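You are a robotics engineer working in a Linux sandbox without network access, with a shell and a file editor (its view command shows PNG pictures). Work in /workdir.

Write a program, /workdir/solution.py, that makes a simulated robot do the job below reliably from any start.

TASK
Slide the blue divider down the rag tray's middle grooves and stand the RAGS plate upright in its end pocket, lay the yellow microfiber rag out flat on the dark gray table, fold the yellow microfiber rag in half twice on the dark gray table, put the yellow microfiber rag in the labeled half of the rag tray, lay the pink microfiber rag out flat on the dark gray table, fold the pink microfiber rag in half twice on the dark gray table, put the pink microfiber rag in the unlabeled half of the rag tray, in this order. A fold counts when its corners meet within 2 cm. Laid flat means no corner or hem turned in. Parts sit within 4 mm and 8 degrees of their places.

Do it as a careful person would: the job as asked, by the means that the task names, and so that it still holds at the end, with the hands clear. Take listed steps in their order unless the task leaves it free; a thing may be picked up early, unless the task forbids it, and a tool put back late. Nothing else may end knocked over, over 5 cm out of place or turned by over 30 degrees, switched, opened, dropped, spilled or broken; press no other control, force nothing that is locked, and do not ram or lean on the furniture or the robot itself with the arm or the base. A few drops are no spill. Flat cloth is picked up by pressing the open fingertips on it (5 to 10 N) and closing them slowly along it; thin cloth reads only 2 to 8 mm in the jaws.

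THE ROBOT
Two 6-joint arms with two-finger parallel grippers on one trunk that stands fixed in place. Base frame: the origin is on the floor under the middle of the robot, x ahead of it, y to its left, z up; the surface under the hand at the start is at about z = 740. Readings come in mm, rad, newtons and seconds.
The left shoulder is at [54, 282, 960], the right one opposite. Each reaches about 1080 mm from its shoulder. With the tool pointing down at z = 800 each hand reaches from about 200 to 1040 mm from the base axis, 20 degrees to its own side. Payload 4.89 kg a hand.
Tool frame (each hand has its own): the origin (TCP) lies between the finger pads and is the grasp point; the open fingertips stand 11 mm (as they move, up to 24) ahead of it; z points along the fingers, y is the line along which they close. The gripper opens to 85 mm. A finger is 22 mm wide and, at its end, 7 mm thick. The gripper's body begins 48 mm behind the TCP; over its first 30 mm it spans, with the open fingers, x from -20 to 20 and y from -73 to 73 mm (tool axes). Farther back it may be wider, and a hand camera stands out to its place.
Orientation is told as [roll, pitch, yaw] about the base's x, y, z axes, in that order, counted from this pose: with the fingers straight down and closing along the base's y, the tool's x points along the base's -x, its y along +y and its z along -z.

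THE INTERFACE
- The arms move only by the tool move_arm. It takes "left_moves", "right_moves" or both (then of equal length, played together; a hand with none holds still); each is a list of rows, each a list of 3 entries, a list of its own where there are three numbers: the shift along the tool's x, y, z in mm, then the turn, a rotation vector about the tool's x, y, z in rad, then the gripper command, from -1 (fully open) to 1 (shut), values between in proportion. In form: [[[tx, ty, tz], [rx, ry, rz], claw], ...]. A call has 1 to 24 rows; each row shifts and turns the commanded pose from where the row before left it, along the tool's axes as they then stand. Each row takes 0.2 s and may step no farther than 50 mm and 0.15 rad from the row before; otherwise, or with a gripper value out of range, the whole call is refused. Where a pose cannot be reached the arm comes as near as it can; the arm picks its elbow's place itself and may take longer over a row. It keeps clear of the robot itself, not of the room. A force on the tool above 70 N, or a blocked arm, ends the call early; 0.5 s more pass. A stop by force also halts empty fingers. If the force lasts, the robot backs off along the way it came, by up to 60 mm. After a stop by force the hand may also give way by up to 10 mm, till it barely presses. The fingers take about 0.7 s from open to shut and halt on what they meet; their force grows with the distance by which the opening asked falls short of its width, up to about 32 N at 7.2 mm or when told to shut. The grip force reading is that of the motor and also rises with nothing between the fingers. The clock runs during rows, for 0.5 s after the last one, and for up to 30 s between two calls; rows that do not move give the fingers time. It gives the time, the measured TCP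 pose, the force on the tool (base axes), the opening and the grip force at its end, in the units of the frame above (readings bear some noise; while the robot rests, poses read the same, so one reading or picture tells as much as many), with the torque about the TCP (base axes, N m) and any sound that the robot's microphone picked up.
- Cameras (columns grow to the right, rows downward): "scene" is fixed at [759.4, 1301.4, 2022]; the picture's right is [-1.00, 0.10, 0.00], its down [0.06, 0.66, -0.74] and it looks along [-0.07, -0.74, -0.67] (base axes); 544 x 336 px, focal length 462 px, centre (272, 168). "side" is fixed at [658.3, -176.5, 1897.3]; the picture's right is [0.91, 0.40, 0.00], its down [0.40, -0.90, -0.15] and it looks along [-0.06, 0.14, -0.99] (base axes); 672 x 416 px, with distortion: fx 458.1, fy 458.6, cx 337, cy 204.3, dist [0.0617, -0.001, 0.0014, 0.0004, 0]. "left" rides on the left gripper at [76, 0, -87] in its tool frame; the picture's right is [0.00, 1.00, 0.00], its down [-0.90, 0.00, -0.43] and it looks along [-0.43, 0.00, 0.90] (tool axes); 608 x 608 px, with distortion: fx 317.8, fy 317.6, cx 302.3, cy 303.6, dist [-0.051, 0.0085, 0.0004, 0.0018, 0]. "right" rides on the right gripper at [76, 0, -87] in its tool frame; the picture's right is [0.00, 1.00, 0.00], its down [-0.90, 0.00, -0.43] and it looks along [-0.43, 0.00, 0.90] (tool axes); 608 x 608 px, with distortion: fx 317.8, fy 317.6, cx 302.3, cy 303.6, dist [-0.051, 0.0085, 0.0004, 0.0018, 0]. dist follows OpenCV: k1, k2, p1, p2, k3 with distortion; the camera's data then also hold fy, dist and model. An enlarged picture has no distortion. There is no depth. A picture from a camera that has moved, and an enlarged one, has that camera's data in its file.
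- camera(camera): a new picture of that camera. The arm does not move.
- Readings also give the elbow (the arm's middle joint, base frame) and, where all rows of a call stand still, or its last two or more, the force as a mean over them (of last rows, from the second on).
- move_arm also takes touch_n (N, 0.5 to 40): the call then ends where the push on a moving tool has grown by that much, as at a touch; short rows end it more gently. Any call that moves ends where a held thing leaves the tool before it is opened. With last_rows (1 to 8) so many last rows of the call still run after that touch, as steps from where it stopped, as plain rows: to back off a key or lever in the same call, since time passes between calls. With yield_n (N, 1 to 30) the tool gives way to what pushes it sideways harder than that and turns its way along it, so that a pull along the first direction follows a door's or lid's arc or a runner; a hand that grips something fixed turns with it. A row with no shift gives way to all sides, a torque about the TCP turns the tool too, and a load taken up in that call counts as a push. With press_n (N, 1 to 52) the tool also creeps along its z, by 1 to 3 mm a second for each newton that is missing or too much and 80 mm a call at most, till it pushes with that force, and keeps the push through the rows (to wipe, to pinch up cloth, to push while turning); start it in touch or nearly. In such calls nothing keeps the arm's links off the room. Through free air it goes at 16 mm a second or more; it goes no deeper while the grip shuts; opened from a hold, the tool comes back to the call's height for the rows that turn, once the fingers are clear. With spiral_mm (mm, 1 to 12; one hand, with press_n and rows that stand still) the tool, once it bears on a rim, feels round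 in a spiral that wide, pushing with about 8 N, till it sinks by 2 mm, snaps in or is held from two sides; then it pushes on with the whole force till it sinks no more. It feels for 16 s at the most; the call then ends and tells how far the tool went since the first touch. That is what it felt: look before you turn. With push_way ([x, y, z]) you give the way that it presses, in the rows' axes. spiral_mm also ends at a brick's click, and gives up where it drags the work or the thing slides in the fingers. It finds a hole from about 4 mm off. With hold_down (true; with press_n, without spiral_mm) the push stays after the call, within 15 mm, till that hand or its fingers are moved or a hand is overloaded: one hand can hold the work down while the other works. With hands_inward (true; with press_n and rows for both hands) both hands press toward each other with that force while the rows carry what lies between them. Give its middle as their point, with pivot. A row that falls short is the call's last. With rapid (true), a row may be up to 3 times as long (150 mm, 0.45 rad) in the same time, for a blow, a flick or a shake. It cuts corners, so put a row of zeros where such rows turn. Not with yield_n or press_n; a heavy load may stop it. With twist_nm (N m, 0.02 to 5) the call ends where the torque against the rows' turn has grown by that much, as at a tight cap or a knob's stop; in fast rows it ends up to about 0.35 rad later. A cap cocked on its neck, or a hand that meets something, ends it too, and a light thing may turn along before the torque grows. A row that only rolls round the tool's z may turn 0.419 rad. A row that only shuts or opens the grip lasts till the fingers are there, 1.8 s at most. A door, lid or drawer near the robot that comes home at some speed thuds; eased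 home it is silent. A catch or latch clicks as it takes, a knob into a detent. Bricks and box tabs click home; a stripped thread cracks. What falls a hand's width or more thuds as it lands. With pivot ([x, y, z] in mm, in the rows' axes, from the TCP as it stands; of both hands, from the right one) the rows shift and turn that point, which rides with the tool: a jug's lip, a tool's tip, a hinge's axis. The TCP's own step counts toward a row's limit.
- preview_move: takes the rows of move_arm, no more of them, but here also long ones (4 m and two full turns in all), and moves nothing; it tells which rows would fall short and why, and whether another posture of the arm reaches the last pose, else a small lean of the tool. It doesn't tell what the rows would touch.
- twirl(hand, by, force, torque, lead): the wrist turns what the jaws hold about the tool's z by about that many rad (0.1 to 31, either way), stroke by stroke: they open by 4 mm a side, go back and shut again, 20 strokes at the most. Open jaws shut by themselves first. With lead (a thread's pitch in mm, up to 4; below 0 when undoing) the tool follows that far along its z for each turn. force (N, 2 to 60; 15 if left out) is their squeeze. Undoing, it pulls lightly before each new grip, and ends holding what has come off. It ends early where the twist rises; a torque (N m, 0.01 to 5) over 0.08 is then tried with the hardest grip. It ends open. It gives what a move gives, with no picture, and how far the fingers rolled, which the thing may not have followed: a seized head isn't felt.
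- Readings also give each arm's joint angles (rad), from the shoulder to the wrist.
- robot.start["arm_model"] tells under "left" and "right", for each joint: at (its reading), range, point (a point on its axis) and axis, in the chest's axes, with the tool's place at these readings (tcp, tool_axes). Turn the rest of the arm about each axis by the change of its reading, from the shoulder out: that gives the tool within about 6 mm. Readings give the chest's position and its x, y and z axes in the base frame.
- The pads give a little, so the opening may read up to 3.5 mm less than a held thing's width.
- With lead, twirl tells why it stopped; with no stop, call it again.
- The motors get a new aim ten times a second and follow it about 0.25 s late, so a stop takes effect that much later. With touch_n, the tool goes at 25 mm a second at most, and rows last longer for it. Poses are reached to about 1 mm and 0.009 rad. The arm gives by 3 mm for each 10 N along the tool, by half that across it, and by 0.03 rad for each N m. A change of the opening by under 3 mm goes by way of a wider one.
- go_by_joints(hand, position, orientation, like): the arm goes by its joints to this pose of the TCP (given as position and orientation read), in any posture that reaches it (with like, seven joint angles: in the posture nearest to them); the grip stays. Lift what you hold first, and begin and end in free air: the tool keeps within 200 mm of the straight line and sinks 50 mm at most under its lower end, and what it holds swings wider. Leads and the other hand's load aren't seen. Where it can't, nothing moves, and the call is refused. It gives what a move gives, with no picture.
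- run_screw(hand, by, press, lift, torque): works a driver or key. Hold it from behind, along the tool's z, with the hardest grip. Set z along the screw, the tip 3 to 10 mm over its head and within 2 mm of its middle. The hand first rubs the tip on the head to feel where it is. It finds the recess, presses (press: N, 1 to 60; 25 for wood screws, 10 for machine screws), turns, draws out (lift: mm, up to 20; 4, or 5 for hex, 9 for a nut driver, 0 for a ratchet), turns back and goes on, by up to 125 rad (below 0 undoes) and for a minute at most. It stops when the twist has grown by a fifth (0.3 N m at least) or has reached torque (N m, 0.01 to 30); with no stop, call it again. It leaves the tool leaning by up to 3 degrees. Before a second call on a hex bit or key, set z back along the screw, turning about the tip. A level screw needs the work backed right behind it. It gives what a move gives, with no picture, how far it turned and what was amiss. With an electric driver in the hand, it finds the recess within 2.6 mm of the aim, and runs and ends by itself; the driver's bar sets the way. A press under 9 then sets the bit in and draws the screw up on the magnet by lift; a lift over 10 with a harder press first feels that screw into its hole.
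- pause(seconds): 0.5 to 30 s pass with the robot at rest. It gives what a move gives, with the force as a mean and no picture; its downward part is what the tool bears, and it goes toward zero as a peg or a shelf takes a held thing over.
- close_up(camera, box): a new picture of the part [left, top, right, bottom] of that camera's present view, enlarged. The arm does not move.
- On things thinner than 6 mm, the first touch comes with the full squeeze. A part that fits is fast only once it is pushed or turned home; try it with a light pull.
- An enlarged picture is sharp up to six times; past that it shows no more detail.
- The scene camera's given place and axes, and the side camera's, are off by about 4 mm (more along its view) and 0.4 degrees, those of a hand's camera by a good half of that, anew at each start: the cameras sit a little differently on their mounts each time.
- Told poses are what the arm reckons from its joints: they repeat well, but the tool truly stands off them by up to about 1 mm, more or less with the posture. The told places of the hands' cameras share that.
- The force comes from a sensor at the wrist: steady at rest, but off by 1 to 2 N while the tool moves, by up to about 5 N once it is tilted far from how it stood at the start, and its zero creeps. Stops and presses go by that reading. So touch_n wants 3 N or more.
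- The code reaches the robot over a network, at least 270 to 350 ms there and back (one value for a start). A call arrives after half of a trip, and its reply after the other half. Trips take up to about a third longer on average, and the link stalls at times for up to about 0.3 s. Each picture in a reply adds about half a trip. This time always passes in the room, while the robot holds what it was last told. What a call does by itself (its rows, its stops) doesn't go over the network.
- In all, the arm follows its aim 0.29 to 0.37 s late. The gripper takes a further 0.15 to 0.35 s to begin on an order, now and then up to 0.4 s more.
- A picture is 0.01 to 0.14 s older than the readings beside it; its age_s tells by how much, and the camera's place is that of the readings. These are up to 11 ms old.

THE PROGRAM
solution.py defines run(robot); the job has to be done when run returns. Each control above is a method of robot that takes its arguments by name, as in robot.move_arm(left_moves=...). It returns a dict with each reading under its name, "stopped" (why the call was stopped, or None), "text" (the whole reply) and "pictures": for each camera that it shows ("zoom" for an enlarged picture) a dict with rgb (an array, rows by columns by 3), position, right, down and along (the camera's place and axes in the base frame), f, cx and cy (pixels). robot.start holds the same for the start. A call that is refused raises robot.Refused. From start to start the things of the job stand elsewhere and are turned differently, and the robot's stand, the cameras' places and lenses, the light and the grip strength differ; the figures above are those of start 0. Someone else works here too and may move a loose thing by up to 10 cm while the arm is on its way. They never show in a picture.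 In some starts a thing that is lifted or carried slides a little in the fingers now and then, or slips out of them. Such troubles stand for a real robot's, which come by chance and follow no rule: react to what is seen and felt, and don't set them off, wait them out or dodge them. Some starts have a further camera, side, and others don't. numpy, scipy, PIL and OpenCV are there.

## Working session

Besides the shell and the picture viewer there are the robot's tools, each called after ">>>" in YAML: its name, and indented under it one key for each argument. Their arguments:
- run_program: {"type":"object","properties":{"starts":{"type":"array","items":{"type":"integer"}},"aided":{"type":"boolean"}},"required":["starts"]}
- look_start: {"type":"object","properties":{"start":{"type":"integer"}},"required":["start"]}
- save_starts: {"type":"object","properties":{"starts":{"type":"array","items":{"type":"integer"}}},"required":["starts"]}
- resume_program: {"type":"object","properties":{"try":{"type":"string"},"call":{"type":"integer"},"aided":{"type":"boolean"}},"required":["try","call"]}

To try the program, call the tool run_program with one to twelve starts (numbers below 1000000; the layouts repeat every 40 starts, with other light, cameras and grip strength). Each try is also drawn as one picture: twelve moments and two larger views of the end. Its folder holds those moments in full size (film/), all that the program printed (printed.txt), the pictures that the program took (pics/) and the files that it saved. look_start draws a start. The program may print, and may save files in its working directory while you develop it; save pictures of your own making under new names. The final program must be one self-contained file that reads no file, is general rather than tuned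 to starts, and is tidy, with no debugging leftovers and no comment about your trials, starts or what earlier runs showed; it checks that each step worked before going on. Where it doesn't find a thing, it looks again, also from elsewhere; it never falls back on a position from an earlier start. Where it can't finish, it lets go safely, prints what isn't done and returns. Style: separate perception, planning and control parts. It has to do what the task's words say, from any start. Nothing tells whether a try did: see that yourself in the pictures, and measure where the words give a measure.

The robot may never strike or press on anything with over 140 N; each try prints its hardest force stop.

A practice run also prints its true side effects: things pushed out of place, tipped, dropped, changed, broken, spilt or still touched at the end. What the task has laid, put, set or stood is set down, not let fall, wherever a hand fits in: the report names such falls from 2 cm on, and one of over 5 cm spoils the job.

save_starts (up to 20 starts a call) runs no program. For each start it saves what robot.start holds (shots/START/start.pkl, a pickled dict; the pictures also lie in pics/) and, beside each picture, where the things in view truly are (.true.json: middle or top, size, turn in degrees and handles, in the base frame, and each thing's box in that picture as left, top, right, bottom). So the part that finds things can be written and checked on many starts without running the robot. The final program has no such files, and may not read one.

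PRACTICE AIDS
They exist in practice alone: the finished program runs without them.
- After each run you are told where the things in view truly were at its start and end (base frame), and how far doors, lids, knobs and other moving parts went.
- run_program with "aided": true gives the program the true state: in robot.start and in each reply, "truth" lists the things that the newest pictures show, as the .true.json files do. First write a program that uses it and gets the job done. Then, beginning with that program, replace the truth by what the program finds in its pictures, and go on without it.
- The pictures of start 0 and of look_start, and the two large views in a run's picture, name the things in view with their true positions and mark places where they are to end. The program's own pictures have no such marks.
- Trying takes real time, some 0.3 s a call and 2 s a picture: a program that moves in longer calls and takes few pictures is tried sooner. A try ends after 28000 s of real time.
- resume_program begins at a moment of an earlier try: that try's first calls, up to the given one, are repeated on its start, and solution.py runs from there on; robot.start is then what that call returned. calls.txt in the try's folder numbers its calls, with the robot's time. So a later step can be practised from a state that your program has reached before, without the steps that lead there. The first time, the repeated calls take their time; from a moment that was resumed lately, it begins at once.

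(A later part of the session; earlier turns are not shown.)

>>> run_program:
  starts: [1,7,13,41,47,53,81,87,93,121,127,133]
  aided: true

```text
start 1: the program ran to its end; ended at 58 s after 32 calls; force stops 0; side effects: none; picture: runs/029_start1/film.png
truly, at the start (base frame, mm): rag tray middle [753.0, -412.0, 765.0], turned -83.0 degrees; tray divider middle [877.0, -129.0, 775.0], turned -71.0 degrees; label plate middle [836.0, -143.0, 775.0], turned -71.0 degrees; yellow microfiber rag middle [533.0, 157.0, 759.0], its own corners [[533.0, 233.0, 741.0], [498.0, 135.0, 743.0], [546.0, 9.0, 741.0], [589.0, 225.0, 743.0]], 30% lying open; dark gray table top [700.0, -105.0, 740.0], turned -90.0 degrees; labeled half of the rag tray top [662.0, -423.0, 743.0], turned -83.0 degrees; pink microfiber rag middle [757.0, 266.0, 761.0], its own corners [[822.0, 342.0, 741.0], [768.0, 272.0, 741.0], [840.0, 173.0, 741.0], [665.0, 192.0, 745.0]], 26% lying open; unlabeled half of the rag tray top [853.0, -400.0, 743.0], turned -83.0 degrees
truly, at the end (base frame, mm): rag tray middle [753.0, -412.0, 765.0], turned -83.0 degrees; tray divider middle [877.0, -129.0, 775.0], turned -71.0 degrees; label plate middle [836.0, -143.0, 775.0], turned -71.0 degrees; yellow microfiber rag middle [529.0, 134.0, 741.0], its own corners [[385.0, 287.0, 738.0], [382.0, -6.0, 736.0], [671.0, -11.0, 741.0], [666.0, 264.0, 750.0]], 98% lying open; dark gray table top [700.0, -105.0, 740.0], turned -90.0 degrees; labeled half of the rag tray top [662.0, -423.0, 743.0], turned -83.0 degrees; pink microfiber rag middle [883.0, 266.0, 753.0], its own corners [[931.0, 339.0, 741.0], [900.0, 263.0, 742.0], [947.0, 151.0, 741.0], [783.0, 190.0, 745.0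]], 28% lying open; unlabeled half of the rag tray top [853.0, -400.0, 743.0], turned -83.0 degrees

start 7: the program ran to its end; ended at 53 s after 29 calls; force stops 0; side effects: none; picture: runs/029_start7/film.png
truly, at the start (base frame, mm): rag tray middle [670.0, -326.0, 765.0], turned -56.0 degrees; tray divider middle [763.0, -8.0, 775.0], turned -95.0 degrees; label plate middle [720.0, -4.0, 775.0], turned -95.0 degrees; yellow microfiber rag middle [534.0, 355.0, 759.0], its own corners [[542.0, 440.0, 741.0], [491.0, 356.0, 741.0], [503.0, 211.0, 741.0], [614.0, 416.0, 743.0]], 32% lying open; dark gray table top [650.0, 45.0, 740.0], turned -90.0 degrees; labeled half of the rag tray top [594.0, -377.0, 743.0], turned -56.0 degrees; pink microfiber rag middle [739.0, 392.0, 760.0], its own corners [[748.0, 521.0, 741.0], [730.0, 417.0, 741.0], [839.0, 326.0, 767.0], [669.0, 376.0, 741.0]], 28% lying open; unlabeled half of the rag tray top [753.0, -270.0, 743.0], turned -56.0 degrees; divider holder middle [741.0, -6.0, 754.0], turned -95.0 degrees
truly, at the end (base frame, mm): rag tray middle [670.0, -326.0, 765.0], turned -56.0 degrees; tray divider middle [763.0, -8.0, 775.0], turned -95.0 degrees; label plate middle [720.0, -4.0, 775.0], turned -95.0 degrees; yellow microfiber rag middle [473.0, 294.0, 740.0], its own corners [[328.0, 445.0, 732.0], [344.0, 154.0, 720.0], [616.0, 158.0, 741.0], [618.0, 428.0, 741.0]], 95% lying open; dark gray table top [650.0, 45.0, 740.0], turned -90.0 degrees; labeled half of the rag tray top [594.0, -377.0, 743.0], turned -56.0 degrees; pink microfiber rag middle [811.0, 390.0, 751.0], its own corners [[833.0, 528.0, 741.0], [801.0, 415.0, 741.0], [909.0, 318.0, 752.0], [720.0, 359.0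, 741.0]], 30% lying open; unlabeled half of the rag tray top [753.0, -270.0, 743.0], turned -56.0 degrees; divider holder middle [741.0, -6.0, 754.0], turned -95.0 degrees

start 13: the program ran to its end; ended at 80 s after 38 calls; force stops 0; side effects: none; picture: runs/029_start13/film.png
truly, at the start (base frame, mm): rag tray middle [753.0, -483.0, 765.0], turned 58.0 degrees; tray divider middle [886.0, -134.0, 775.0], turned -76.0 degrees; label plate middle [843.0, -144.0, 775.0], turned -76.0 degrees; yellow microfiber rag middle [641.0, 159.0, 760.0], its own corners [[607.0, 255.0, 741.0], [592.0, 148.0, 741.0], [693.0, 23.0, 741.0], [661.0, 239.0, 741.0]], 30% lying open; dark gray table top [800.0, -105.0, 740.0], turned -90.0 degrees; labeled half of the rag tray top [830.0, -532.0, 743.0], turned 58.0 degrees; pink microfiber rag middle [868.0, 230.0, 762.0], its own corners [[833.0, 349.0, 741.0], [866.0, 232.0, 741.0], [987.0, 190.0, 744.0], [795.0, 171.0, 742.0]], 26% lying open; unlabeled half of the rag tray top [668.0, -430.0, 743.0], turned 58.0 degrees; divider holder middle [865.0, -139.0, 754.0], turned -76.0 degrees
truly, at the end (base frame, mm): rag tray middle [753.0, -483.0, 765.0], turned 58.0 degrees; tray divider middle [886.0, -134.0, 775.0], turned -76.0 degrees; label plate middle [843.0, -144.0, 775.0], turned -76.0 degrees; yellow microfiber rag middle [687.0, 166.0, 741.0], its own corners [[836.0, 313.0, 751.0], [835.0, 23.0, 751.0], [544.0, 23.0, 747.0], [551.0, 306.0, 761.0]], 99% lying open; dark gray table top [800.0, -105.0, 740.0], turned -90.0 degrees; labeled half of the rag tray top [830.0, -532.0, 743.0], turned 58.0 degrees; pink microfiber rag middle [922.0, 233.0, 753.0], its own corners [[844.0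, 338.0, 741.0], [868.0, 231.0, 741.0], [1059.0, 223.0, 741.0], [887.0, 139.0, 742.0]], 33% lying open; unlabeled half of the rag tray top [668.0, -430.0, 743.0], turned 58.0 degrees; divider holder middle [865.0, -139.0, 754.0], turned -76.0 degrees

start 41: the program crashed; ended at 59 s after 30 calls; force stops 0; side effects: none; picture: runs/029_start41/film.png
truly, at the start (base frame, mm): rag tray middle [753.0, -412.0, 765.0], turned -83.0 degrees; tray divider middle [877.0, -129.0, 775.0], turned -71.0 degrees; label plate middle [836.0, -143.0, 775.0], turned -71.0 degrees; yellow microfiber rag middle [533.0, 157.0, 759.0], its own corners [[533.0, 233.0, 741.0], [498.0, 135.0, 743.0], [546.0, 9.0, 741.0], [589.0, 225.0, 743.0]], 30% lying open; dark gray table top [700.0, -105.0, 740.0], turned -90.0 degrees; labeled half of the rag tray top [662.0, -423.0, 743.0], turned -83.0 degrees; pink microfiber rag middle [757.0, 266.0, 761.0], its own corners [[822.0, 342.0, 741.0], [768.0, 272.0, 741.0], [840.0, 173.0, 741.0], [665.0, 192.0, 745.0]], 26% lying open; unlabeled half of the rag tray top [853.0, -400.0, 743.0], turned -83.0 degrees; divider holder middle [857.0, -136.0, 754.0], turned -71.0 degrees
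truly, at the end (base frame, mm): rag tray middle [753.0, -412.0, 765.0], turned -83.0 degrees; tray divider middle [877.0, -129.0, 775.0], turned -71.0 degrees; label plate middle [836.0, -143.0, 775.0], turned -71.0 degrees; yellow microfiber rag middle [507.0, 141.0, 744.0], its own corners [[519.0, 264.0, 741.0], [385.0, 206.0, 681.0], [512.0, -8.0, 741.0], [672.0, 103.0, 746.0]], 68% lying open; dark gray table top [700.0, -105.0, 740.0], turned -90.0 degrees; labeled half of the rag tray top [662.0, -423.0, 743.0], turned -83.0 degrees; pink microfiber rag middle [884.0, 264.0, 753.0], its own corners [[945.0, 351.0, 741.0], [897.0, 264.0, 742.0], [946.0, 151.0, 741.0], [788.0, 186.0, 747.0]], 26% lying open; unlabeled half of the rag tray top [853.0, -400.0, 743.0], turned -83.0 degrees
Traceback (most recent call last):
  File "solution.py", line 898, in run
    for k in range(2): one_pass(W,W.view(f'p{k}'))
                       ~~~~~~~~^^^^^^^^^^^^^^^^^^^
  File "solution.py", line 888, in one_pass
    side=next(s for s in v.sides() if max(s.points[25][0],s.points[-26][0])<front-12); W.spread_from_edge(side); return
StopIteration

start 47: the program crashed; ended at 61 s after 30 calls; force stops 0; side effects: none; picture: runs/029_start47/film.png
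truly, at the start (base frame, mm): rag tray middle [670.0, -326.0, 765.0], turned -56.0 degrees; tray divider middle [763.0, -8.0, 775.0], turned -95.0 degrees; label plate middle [720.0, -4.0, 775.0], turned -95.0 degrees; yellow microfiber rag middle [534.0, 355.0, 759.0], its own corners [[542.0, 440.0, 741.0], [491.0, 356.0, 741.0], [503.0, 211.0, 741.0], [614.0, 416.0, 743.0]], 32% lying open; dark gray table top [650.0, 45.0, 740.0], turned -90.0 degrees; labeled half of the rag tray top [594.0, -377.0, 743.0], turned -56.0 degrees; pink microfiber rag middle [739.0, 392.0, 760.0], its own corners [[748.0, 521.0, 741.0], [730.0, 417.0, 741.0], [839.0, 326.0, 767.0], [669.0, 376.0, 741.0]], 28% lying open; unlabeled half of the rag tray top [753.0, -270.0, 743.0], turned -56.0 degrees; divider holder middle [741.0, -6.0, 754.0], turned -95.0 degrees
truly, at the end (base frame, mm): rag tray middle [670.0, -326.0, 765.0], turned -56.0 degrees; tray divider middle [763.0, -8.0, 775.0], turned -95.0 degrees; label plate middle [720.0, -4.0, 775.0], turned -95.0 degrees; yellow microfiber rag middle [457.0, 298.0, 743.0], its own corners [[323.0, 201.0, 702.0], [475.0, 120.0, 741.0], [642.0, 356.0, 741.0], [381.0, 475.0, 743.0]], 81% lying open; dark gray table top [650.0, 45.0, 740.0], turned -90.0 degrees; labeled half of the rag tray top [594.0, -377.0, 743.0], turned -56.0 degrees; pink microfiber rag middle [813.0, 389.0, 751.0], its own corners [[844.0, 529.0, 741.0], [803.0, 416.0, 741.0], [903.0, 321.0, 764.0], [715.0, 329.0, 742.0]], 30% lying open; unlabeled half of the rag tray top [753.0, -270.0, 743.0], turned -56.0 degrees; divider holder middle [741.0, -6.0, 754.0], turned -95.0 degrees
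Traceback (most recent call last):
  File "solution.py", line 898, in run
    for k in range(2): one_pass(W,W.view(f'p{k}'))
                       ~~~~~~~~^^^^^^^^^^^^^^^^^^^
  File "solution.py", line 888, in one_pass
    side=next(s for s in v.sides() if max(s.points[25][0],s.points[-26][0])<front-12); W.spread_from_edge(side); return
StopIteration

start 53: the program ran to its end; ended at 80 s after 38 calls; force stops 0; side effects: none; picture: runs/029_start53/film.png
truly, at the start (base frame, mm): rag tray middle [753.0, -483.0, 765.0], turned 58.0 degrees; tray divider middle [886.0, -133.0, 775.0], turned -76.0 degrees; label plate middle [843.0, -144.0, 775.0], turned -76.0 degrees; yellow microfiber rag middle [641.0, 160.0, 760.0], its own corners [[607.0, 256.0, 741.0], [592.0, 148.0, 741.0], [693.0, 23.0, 741.0], [660.0, 239.0, 741.0]], 30% lying open; dark gray table top [800.0, -105.0, 740.0], turned -90.0 degrees; labeled half of the rag tray top [831.0, -532.0, 743.0], turned 58.0 degrees; pink microfiber rag middle [868.0, 230.0, 762.0], its own corners [[833.0, 349.0, 741.0], [866.0, 232.0, 741.0], [987.0, 191.0, 744.0], [795.0, 172.0, 742.0]], 26% lying open; unlabeled half of the rag tray top [668.0, -430.0, 743.0], turned 58.0 degrees
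truly, at the end (base frame, mm): rag tray middle [753.0, -483.0, 765.0], turned 58.0 degrees; tray divider middle [886.0, -133.0, 775.0], turned -76.0 degrees; label plate middle [843.0, -144.0, 775.0], turned -76.0 degrees; yellow microfiber rag middle [685.0, 166.0, 741.0], its own corners [[831.0, 319.0, 741.0], [836.0, 27.0, 751.0], [543.0, 16.0, 741.0], [536.0, 308.0, 741.0]], 100% lying open; dark gray table top [800.0, -105.0, 740.0], turned -90.0 degrees; labeled half of the rag tray top [831.0, -532.0, 743.0], turned 58.0 degrees; pink microfiber rag middle [936.0, 232.0, 752.0], its own corners [[891.0, 322.0, 741.0], [887.0, 240.0, 741.0], [1069.0, 199.0, 741.0], [880.0, 151.0, 742.0]], 33% lying open; unlabeled half of the rag tray top [668.0, -430.0, 743.0], turned 58.0 degrees; divider holder middle [865.0, -139.0, 754.0], turned -76.0 degrees

start 81: the program ran to its end; ended at 32 s after 16 calls; force stops 0; side effects: yellow rag is still touched; picture: runs/029_start81/film.png
truly, at the start (base frame, mm): rag tray middle [753.0, -412.0, 765.0], turned -83.0 degrees; tray divider middle [877.0, -129.0, 775.0], turned -71.0 degrees; label plate middle [836.0, -143.0, 775.0], turned -71.0 degrees; yellow microfiber rag middle [533.0, 157.0, 759.0], its own corners [[533.0, 233.0, 741.0], [498.0, 135.0, 743.0], [546.0, 9.0, 741.0], [589.0, 225.0, 743.0]], 30% lying open; dark gray table top [700.0, -105.0, 740.0], turned -90.0 degrees; labeled half of the rag tray top [662.0, -423.0, 743.0], turned -83.0 degrees; pink microfiber rag middle [757.0, 266.0, 761.0], its own corners [[822.0, 342.0, 741.0], [768.0, 272.0, 741.0], [840.0, 173.0, 741.0], [665.0, 192.0, 745.0]], 26% lying open; unlabeled half of the rag tray top [853.0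, -400.0, 743.0], turned -83.0 degrees; divider holder middle [857.0, -136.0, 754.0], turned -71.0 degrees
truly, at the end (base frame, mm): rag tray middle [753.0, -412.0, 765.0], turned -83.0 degrees; tray divider middle [877.0, -129.0, 775.0], turned -71.0 degrees; label plate middle [836.0, -143.0, 775.0], turned -71.0 degrees; yellow microfiber rag middle [450.0, 217.0, 939.0], its own corners [[458.0, 217.0, 864.0], [428.0, 149.0, 782.0], [479.0, 150.0, 861.0], [475.0, 231.0, 1018.0]], 13% lying open; dark gray table top [700.0, -105.0, 740.0], turned -90.0 degrees; labeled half of the rag tray top [662.0, -423.0, 743.0], turned -83.0 degrees; pink microfiber rag middle [880.0, 264.0, 752.0], its own corners [[943.0, 342.0, 741.0], [893.0, 268.0, 741.0], [943.0, 147.0, 741.0], [783.0, 185.0, 747.0]], 27% lying open; unlabeled half of the rag tray top [853.0, -400.0, 743.0], turned -83.0 degrees

start 87: the program crashed; ended at 65 s after 30 calls; force stops 0; side effects: none; picture: runs/029_start87/film.png
truly, at the start (base frame, mm): rag tray middle [670.0, -326.0, 765.0], turned -56.0 degrees; tray divider middle [763.0, -8.0, 775.0], turned -95.0 degrees; label plate middle [720.0, -4.0, 775.0], turned -95.0 degrees; yellow microfiber rag middle [534.0, 355.0, 759.0], its own corners [[542.0, 440.0, 741.0], [491.0, 356.0, 741.0], [503.0, 211.0, 741.0], [614.0, 416.0, 743.0]], 32% lying open; dark gray table top [650.0, 45.0, 740.0], turned -90.0 degrees; labeled half of the rag tray top [594.0, -377.0, 743.0], turned -56.0 degrees; pink microfiber rag middle [739.0, 392.0, 760.0], its own corners [[748.0, 521.0, 741.0], [730.0, 417.0, 741.0], [839.0, 326.0, 767.0], [669.0, 376.0, 741.0]], 28% lying open; unlabeled half of the rag tray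 top [753.0, -270.0, 743.0], turned -56.0 degrees; divider holder middle [741.0, -6.0, 754.0], turned -95.0 degrees
truly, at the end (base frame, mm): rag tray middle [670.0, -326.0, 765.0], turned -56.0 degrees; tray divider middle [763.0, -8.0, 775.0], turned -95.0 degrees; label plate middle [720.0, -4.0, 775.0], turned -95.0 degrees; yellow microfiber rag middle [459.0, 318.0, 744.0], its own corners [[321.0, 221.0, 696.0], [489.0, 177.0, 741.0], [616.0, 327.0, 741.0], [397.0, 491.0, 744.0]], 66% lying open; dark gray table top [650.0, 45.0, 740.0], turned -90.0 degrees; labeled half of the rag tray top [594.0, -377.0, 743.0], turned -56.0 degrees; pink microfiber rag middle [809.0, 389.0, 752.0], its own corners [[834.0, 529.0, 741.0], [796.0, 413.0, 741.0], [900.0, 317.0, 761.0], [721.0, 362.0, 741.0]], 30% lying open; unlabeled half of the rag tray top [753.0, -270.0, 743.0], turned -56.0 degrees
Traceback (most recent call last):
  File "solution.py", line 898, in run
    for k in range(2): one_pass(W,W.view(f'p{k}'))
                       ~~~~~~~~^^^^^^^^^^^^^^^^^^^
  File "solution.py", line 888, in one_pass
    side=next(s for s in v.sides() if max(s.points[25][0],s.points[-26][0])<front-12); W.spread_from_edge(side); return
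StopIteration

start 93: the program ran to its end; ended at 81 s after 39 calls; force stops 0; side effects: none; picture: runs/029_start93/film.png
truly, at the start (base frame, mm): rag tray middle [753.0, -483.0, 765.0], turned 58.0 degrees; tray divider middle [886.0, -133.0, 775.0], turned -76.0 degrees; label plate middle [843.0, -144.0, 775.0], turned -76.0 degrees; yellow microfiber rag middle [641.0, 160.0, 760.0], its own corners [[607.0, 256.0, 741.0], [592.0, 148.0, 741.0], [693.0, 23.0, 741.0], [660.0, 239.0, 741.0]], 30% lying open; dark gray table top [800.0, -105.0, 740.0], turned -90.0 degrees; labeled half of the rag tray top [831.0, -532.0, 743.0], turned 58.0 degrees; pink microfiber rag middle [868.0, 230.0, 762.0], its own corners [[833.0, 349.0, 741.0], [866.0, 232.0, 741.0], [987.0, 191.0, 744.0], [795.0, 172.0, 742.0]], 26% lying open; unlabeled half of the rag tray top [668.0, -430.0, 743.0], turned 58.0 degrees
truly, at the end (base frame, mm): rag tray middle [753.0, -483.0, 765.0], turned 58.0 degrees; tray divider middle [886.0, -133.0, 775.0], turned -76.0 degrees; label plate middle [843.0, -144.0, 775.0], turned -76.0 degrees; yellow microfiber rag middle [708.0, 165.0, 742.0], its own corners [[833.0, 326.0, 755.0], [851.0, 32.0, 758.0], [576.0, 7.0, 741.0], [551.0, 299.0, 746.0]], 96% lying open; dark gray table top [800.0, -105.0, 740.0], turned -90.0 degrees; labeled half of the rag tray top [831.0, -532.0, 743.0], turned 58.0 degrees; pink microfiber rag middle [936.0, 237.0, 753.0], its own corners [[880.0, 330.0, 741.0], [889.0, 234.0, 741.0], [1064.0, 201.0, 741.0], [876.0, 158.0, 742.0]], 31% lying open; unlabeled half of the rag tray top [668.0, -430.0, 743.0], turned 58.0 degrees; divider holder middle [865.0, -139.0,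 754.0], turned -76.0 degrees

start 121: the program crashed; ended at 61 s after 29 calls; force stops 0; side effects: none; picture: runs/029_start121/film.png
truly, at the start (base frame, mm): rag tray middle [753.0, -412.0, 765.0], turned -83.0 degrees; tray divider middle [877.0, -128.0, 775.0], turned -71.0 degrees; label plate middle [836.0, -143.0, 775.0], turned -71.0 degrees; yellow microfiber rag middle [533.0, 157.0, 759.0], its own corners [[533.0, 233.0, 741.0], [498.0, 136.0, 743.0], [546.0, 10.0, 741.0], [589.0, 225.0, 743.0]], 30% lying open; dark gray table top [700.0, -105.0, 740.0], turned -90.0 degrees; labeled half of the rag tray top [662.0, -423.0, 743.0], turned -83.0 degrees; pink microfiber rag middle [757.0, 266.0, 761.0], its own corners [[822.0, 342.0, 741.0], [768.0, 273.0, 741.0], [840.0, 173.0, 741.0], [665.0, 192.0, 745.0]], 26% lying open; unlabeled half of the rag tray top [853.0, -399.0, 743.0], turned -83.0 degrees; divider holder middle [857.0, -136.0, 754.0], turned -71.0 degrees
truly, at the end (base frame, mm): rag tray middle [753.0, -412.0, 765.0], turned -83.0 degrees; tray divider middle [877.0, -128.0, 775.0], turned -71.0 degrees; label plate middle [836.0, -143.0, 775.0], turned -71.0 degrees; yellow microfiber rag middle [494.0, 141.0, 745.0], its own corners [[485.0, 258.0, 741.0], [375.0, 246.0, 703.0], [429.0, -35.0, 741.0], [633.0, 106.0, 743.0]], 63% lying open; dark gray table top [700.0, -105.0, 740.0], turned -90.0 degrees; labeled half of the rag tray top [662.0, -423.0, 743.0], turned -83.0 degrees; pink microfiber rag middle [881.0, 267.0, 752.0], its own corners [[924.0, 346.0, 741.0], [898.0, 265.0, 741.0], [923.0, 138.0, 741.0], [782.0, 192.0, 746.0]], 26% lying open; unlabeled half of the rag tray top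 [853.0, -399.0, 743.0], turned -83.0 degrees
Traceback (most recent call last):
  File "solution.py", line 898, in run
    for k in range(2): one_pass(W,W.view(f'p{k}'))
                       ~~~~~~~~^^^^^^^^^^^^^^^^^^^
  File "solution.py", line 888, in one_pass
    side=next(s for s in v.sides() if max(s.points[25][0],s.points[-26][0])<front-12); W.spread_from_edge(side); return
StopIteration

start 127: the program crashed; ended at 67 s after 31 calls; force stops 0; side effects: none; picture: runs/029_start127/film.png
truly, at the start (base frame, mm): rag tray middle [670.0, -326.0, 765.0], turned -56.0 degrees; tray divider middle [763.0, -8.0, 775.0], turned -95.0 degrees; label plate middle [720.0, -4.0, 775.0], turned -95.0 degrees; yellow microfiber rag middle [534.0, 355.0, 759.0], its own corners [[542.0, 440.0, 741.0], [491.0, 356.0, 741.0], [503.0, 211.0, 741.0], [614.0, 416.0, 743.0]], 32% lying open; dark gray table top [650.0, 45.0, 740.0], turned -90.0 degrees; labeled half of the rag tray top [594.0, -377.0, 743.0], turned -56.0 degrees; pink microfiber rag middle [739.0, 392.0, 760.0], its own corners [[748.0, 521.0, 741.0], [730.0, 417.0, 741.0], [839.0, 326.0, 767.0], [669.0, 376.0, 741.0]], 28% lying open; unlabeled half of the rag tray top [753.0, -270.0, 743.0], turned -56.0 degrees; divider holder middle [741.0, -6.0, 754.0], turned -95.0 degrees
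truly, at the end (base frame, mm): rag tray middle [670.0, -326.0, 765.0], turned -56.0 degrees; tray divider middle [763.0, -8.0, 775.0], turned -95.0 degrees; label plate middle [720.0, -4.0, 775.0], turned -95.0 degrees; yellow microfiber rag middle [451.0, 284.0, 744.0], its own corners [[323.0, 209.0, 693.0], [422.0, 118.0, 741.0], [630.0, 289.0, 741.0], [418.0, 472.0, 743.0]], 69% lying open; dark gray table top [650.0, 45.0, 740.0], turned -90.0 degrees; labeled half of the rag tray top [594.0, -377.0, 743.0], turned -56.0 degrees; pink microfiber rag middle [813.0, 389.0, 752.0], its own corners [[832.0, 528.0, 741.0], [804.0, 413.0, 741.0], [904.0, 318.0, 762.0], [724.0, 364.0, 741.0]], 29% lying open; unlabeled half of the rag tray top [753.0, -270.0, 743.0], turned -56.0 degrees; divider holder middle [741.0, -6.0, 754.0], turned -95.0 degrees
Traceback (most recent call last):
  File "solution.py", line 898, in run
    for k in range(2): one_pass(W,W.view(f'p{k}'))
                       ~~~~~~~~^^^^^^^^^^^^^^^^^^^
  File "solution.py", line 888, in one_pass
    side=next(s for s in v.sides() if max(s.points[25][0],s.points[-26][0])<front-12); W.spread_from_edge(side); return
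StopIteration

start 133: the program ran to its end; ended at 41 s after 18 calls; force stops 0; side effects: none; picture: runs/029_start133/film.png
truly, at the start (base frame, mm): rag tray middle [753.0, -483.0, 765.0], turned 58.0 degrees; tray divider middle [886.0, -134.0, 775.0], turned -76.0 degrees; label plate middle [843.0, -144.0, 775.0], turned -76.0 degrees; yellow microfiber rag middle [641.0, 159.0, 760.0], its own corners [[607.0, 255.0, 741.0], [592.0, 148.0, 741.0], [693.0, 23.0, 741.0], [661.0, 239.0, 741.0]], 30% lying open; dark gray table top [800.0, -105.0, 740.0], turned -90.0 degrees; labeled half of the rag tray top [830.0, -532.0, 743.0], turned 58.0 degrees; pink microfiber rag middle [868.0, 230.0, 762.0], its own corners [[833.0, 349.0, 741.0], [866.0, 232.0, 741.0], [987.0, 190.0, 744.0], [795.0, 171.0, 742.0]], 26% lying open; unlabeled half of the rag tray top [668.0, -430.0, 743.0], turned 58.0 degrees; divider holder middle [865.0, -139.0, 754.0], turned -76.0 degrees
truly, at the end (base frame, mm): rag tray middle [753.0, -483.0, 765.0], turned 58.0 degrees; tray divider middle [886.0, -134.0, 775.0], turned -76.0 degrees; label plate middle [843.0, -144.0, 775.0], turned -76.0 degrees; yellow microfiber rag middle [684.0, 189.0, 743.0], its own corners [[569.0, 361.0, 742.0], [525.0, 71.0, 741.0], [815.0, 44.0, 741.0], [829.0, 279.0, 741.0]], 89% lying open; dark gray table top [800.0, -105.0, 740.0], turned -90.0 degrees; labeled half of the rag tray top [830.0, -532.0, 743.0], turned 58.0 degrees; pink microfiber rag middle [922.0, 232.0, 753.0], its own corners [[843.0, 337.0, 741.0], [868.0, 231.0, 741.0], [1066.0, 194.0, 741.0], [888.0, 143.0, 742.0]], 33% lying open; unlabeled half of the rag tray top [668.0, -430.0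, 743.0], turned 58.0 degrees; divider holder middle [865.0, -139.0, 754.0], turned -76.0 degrees
```

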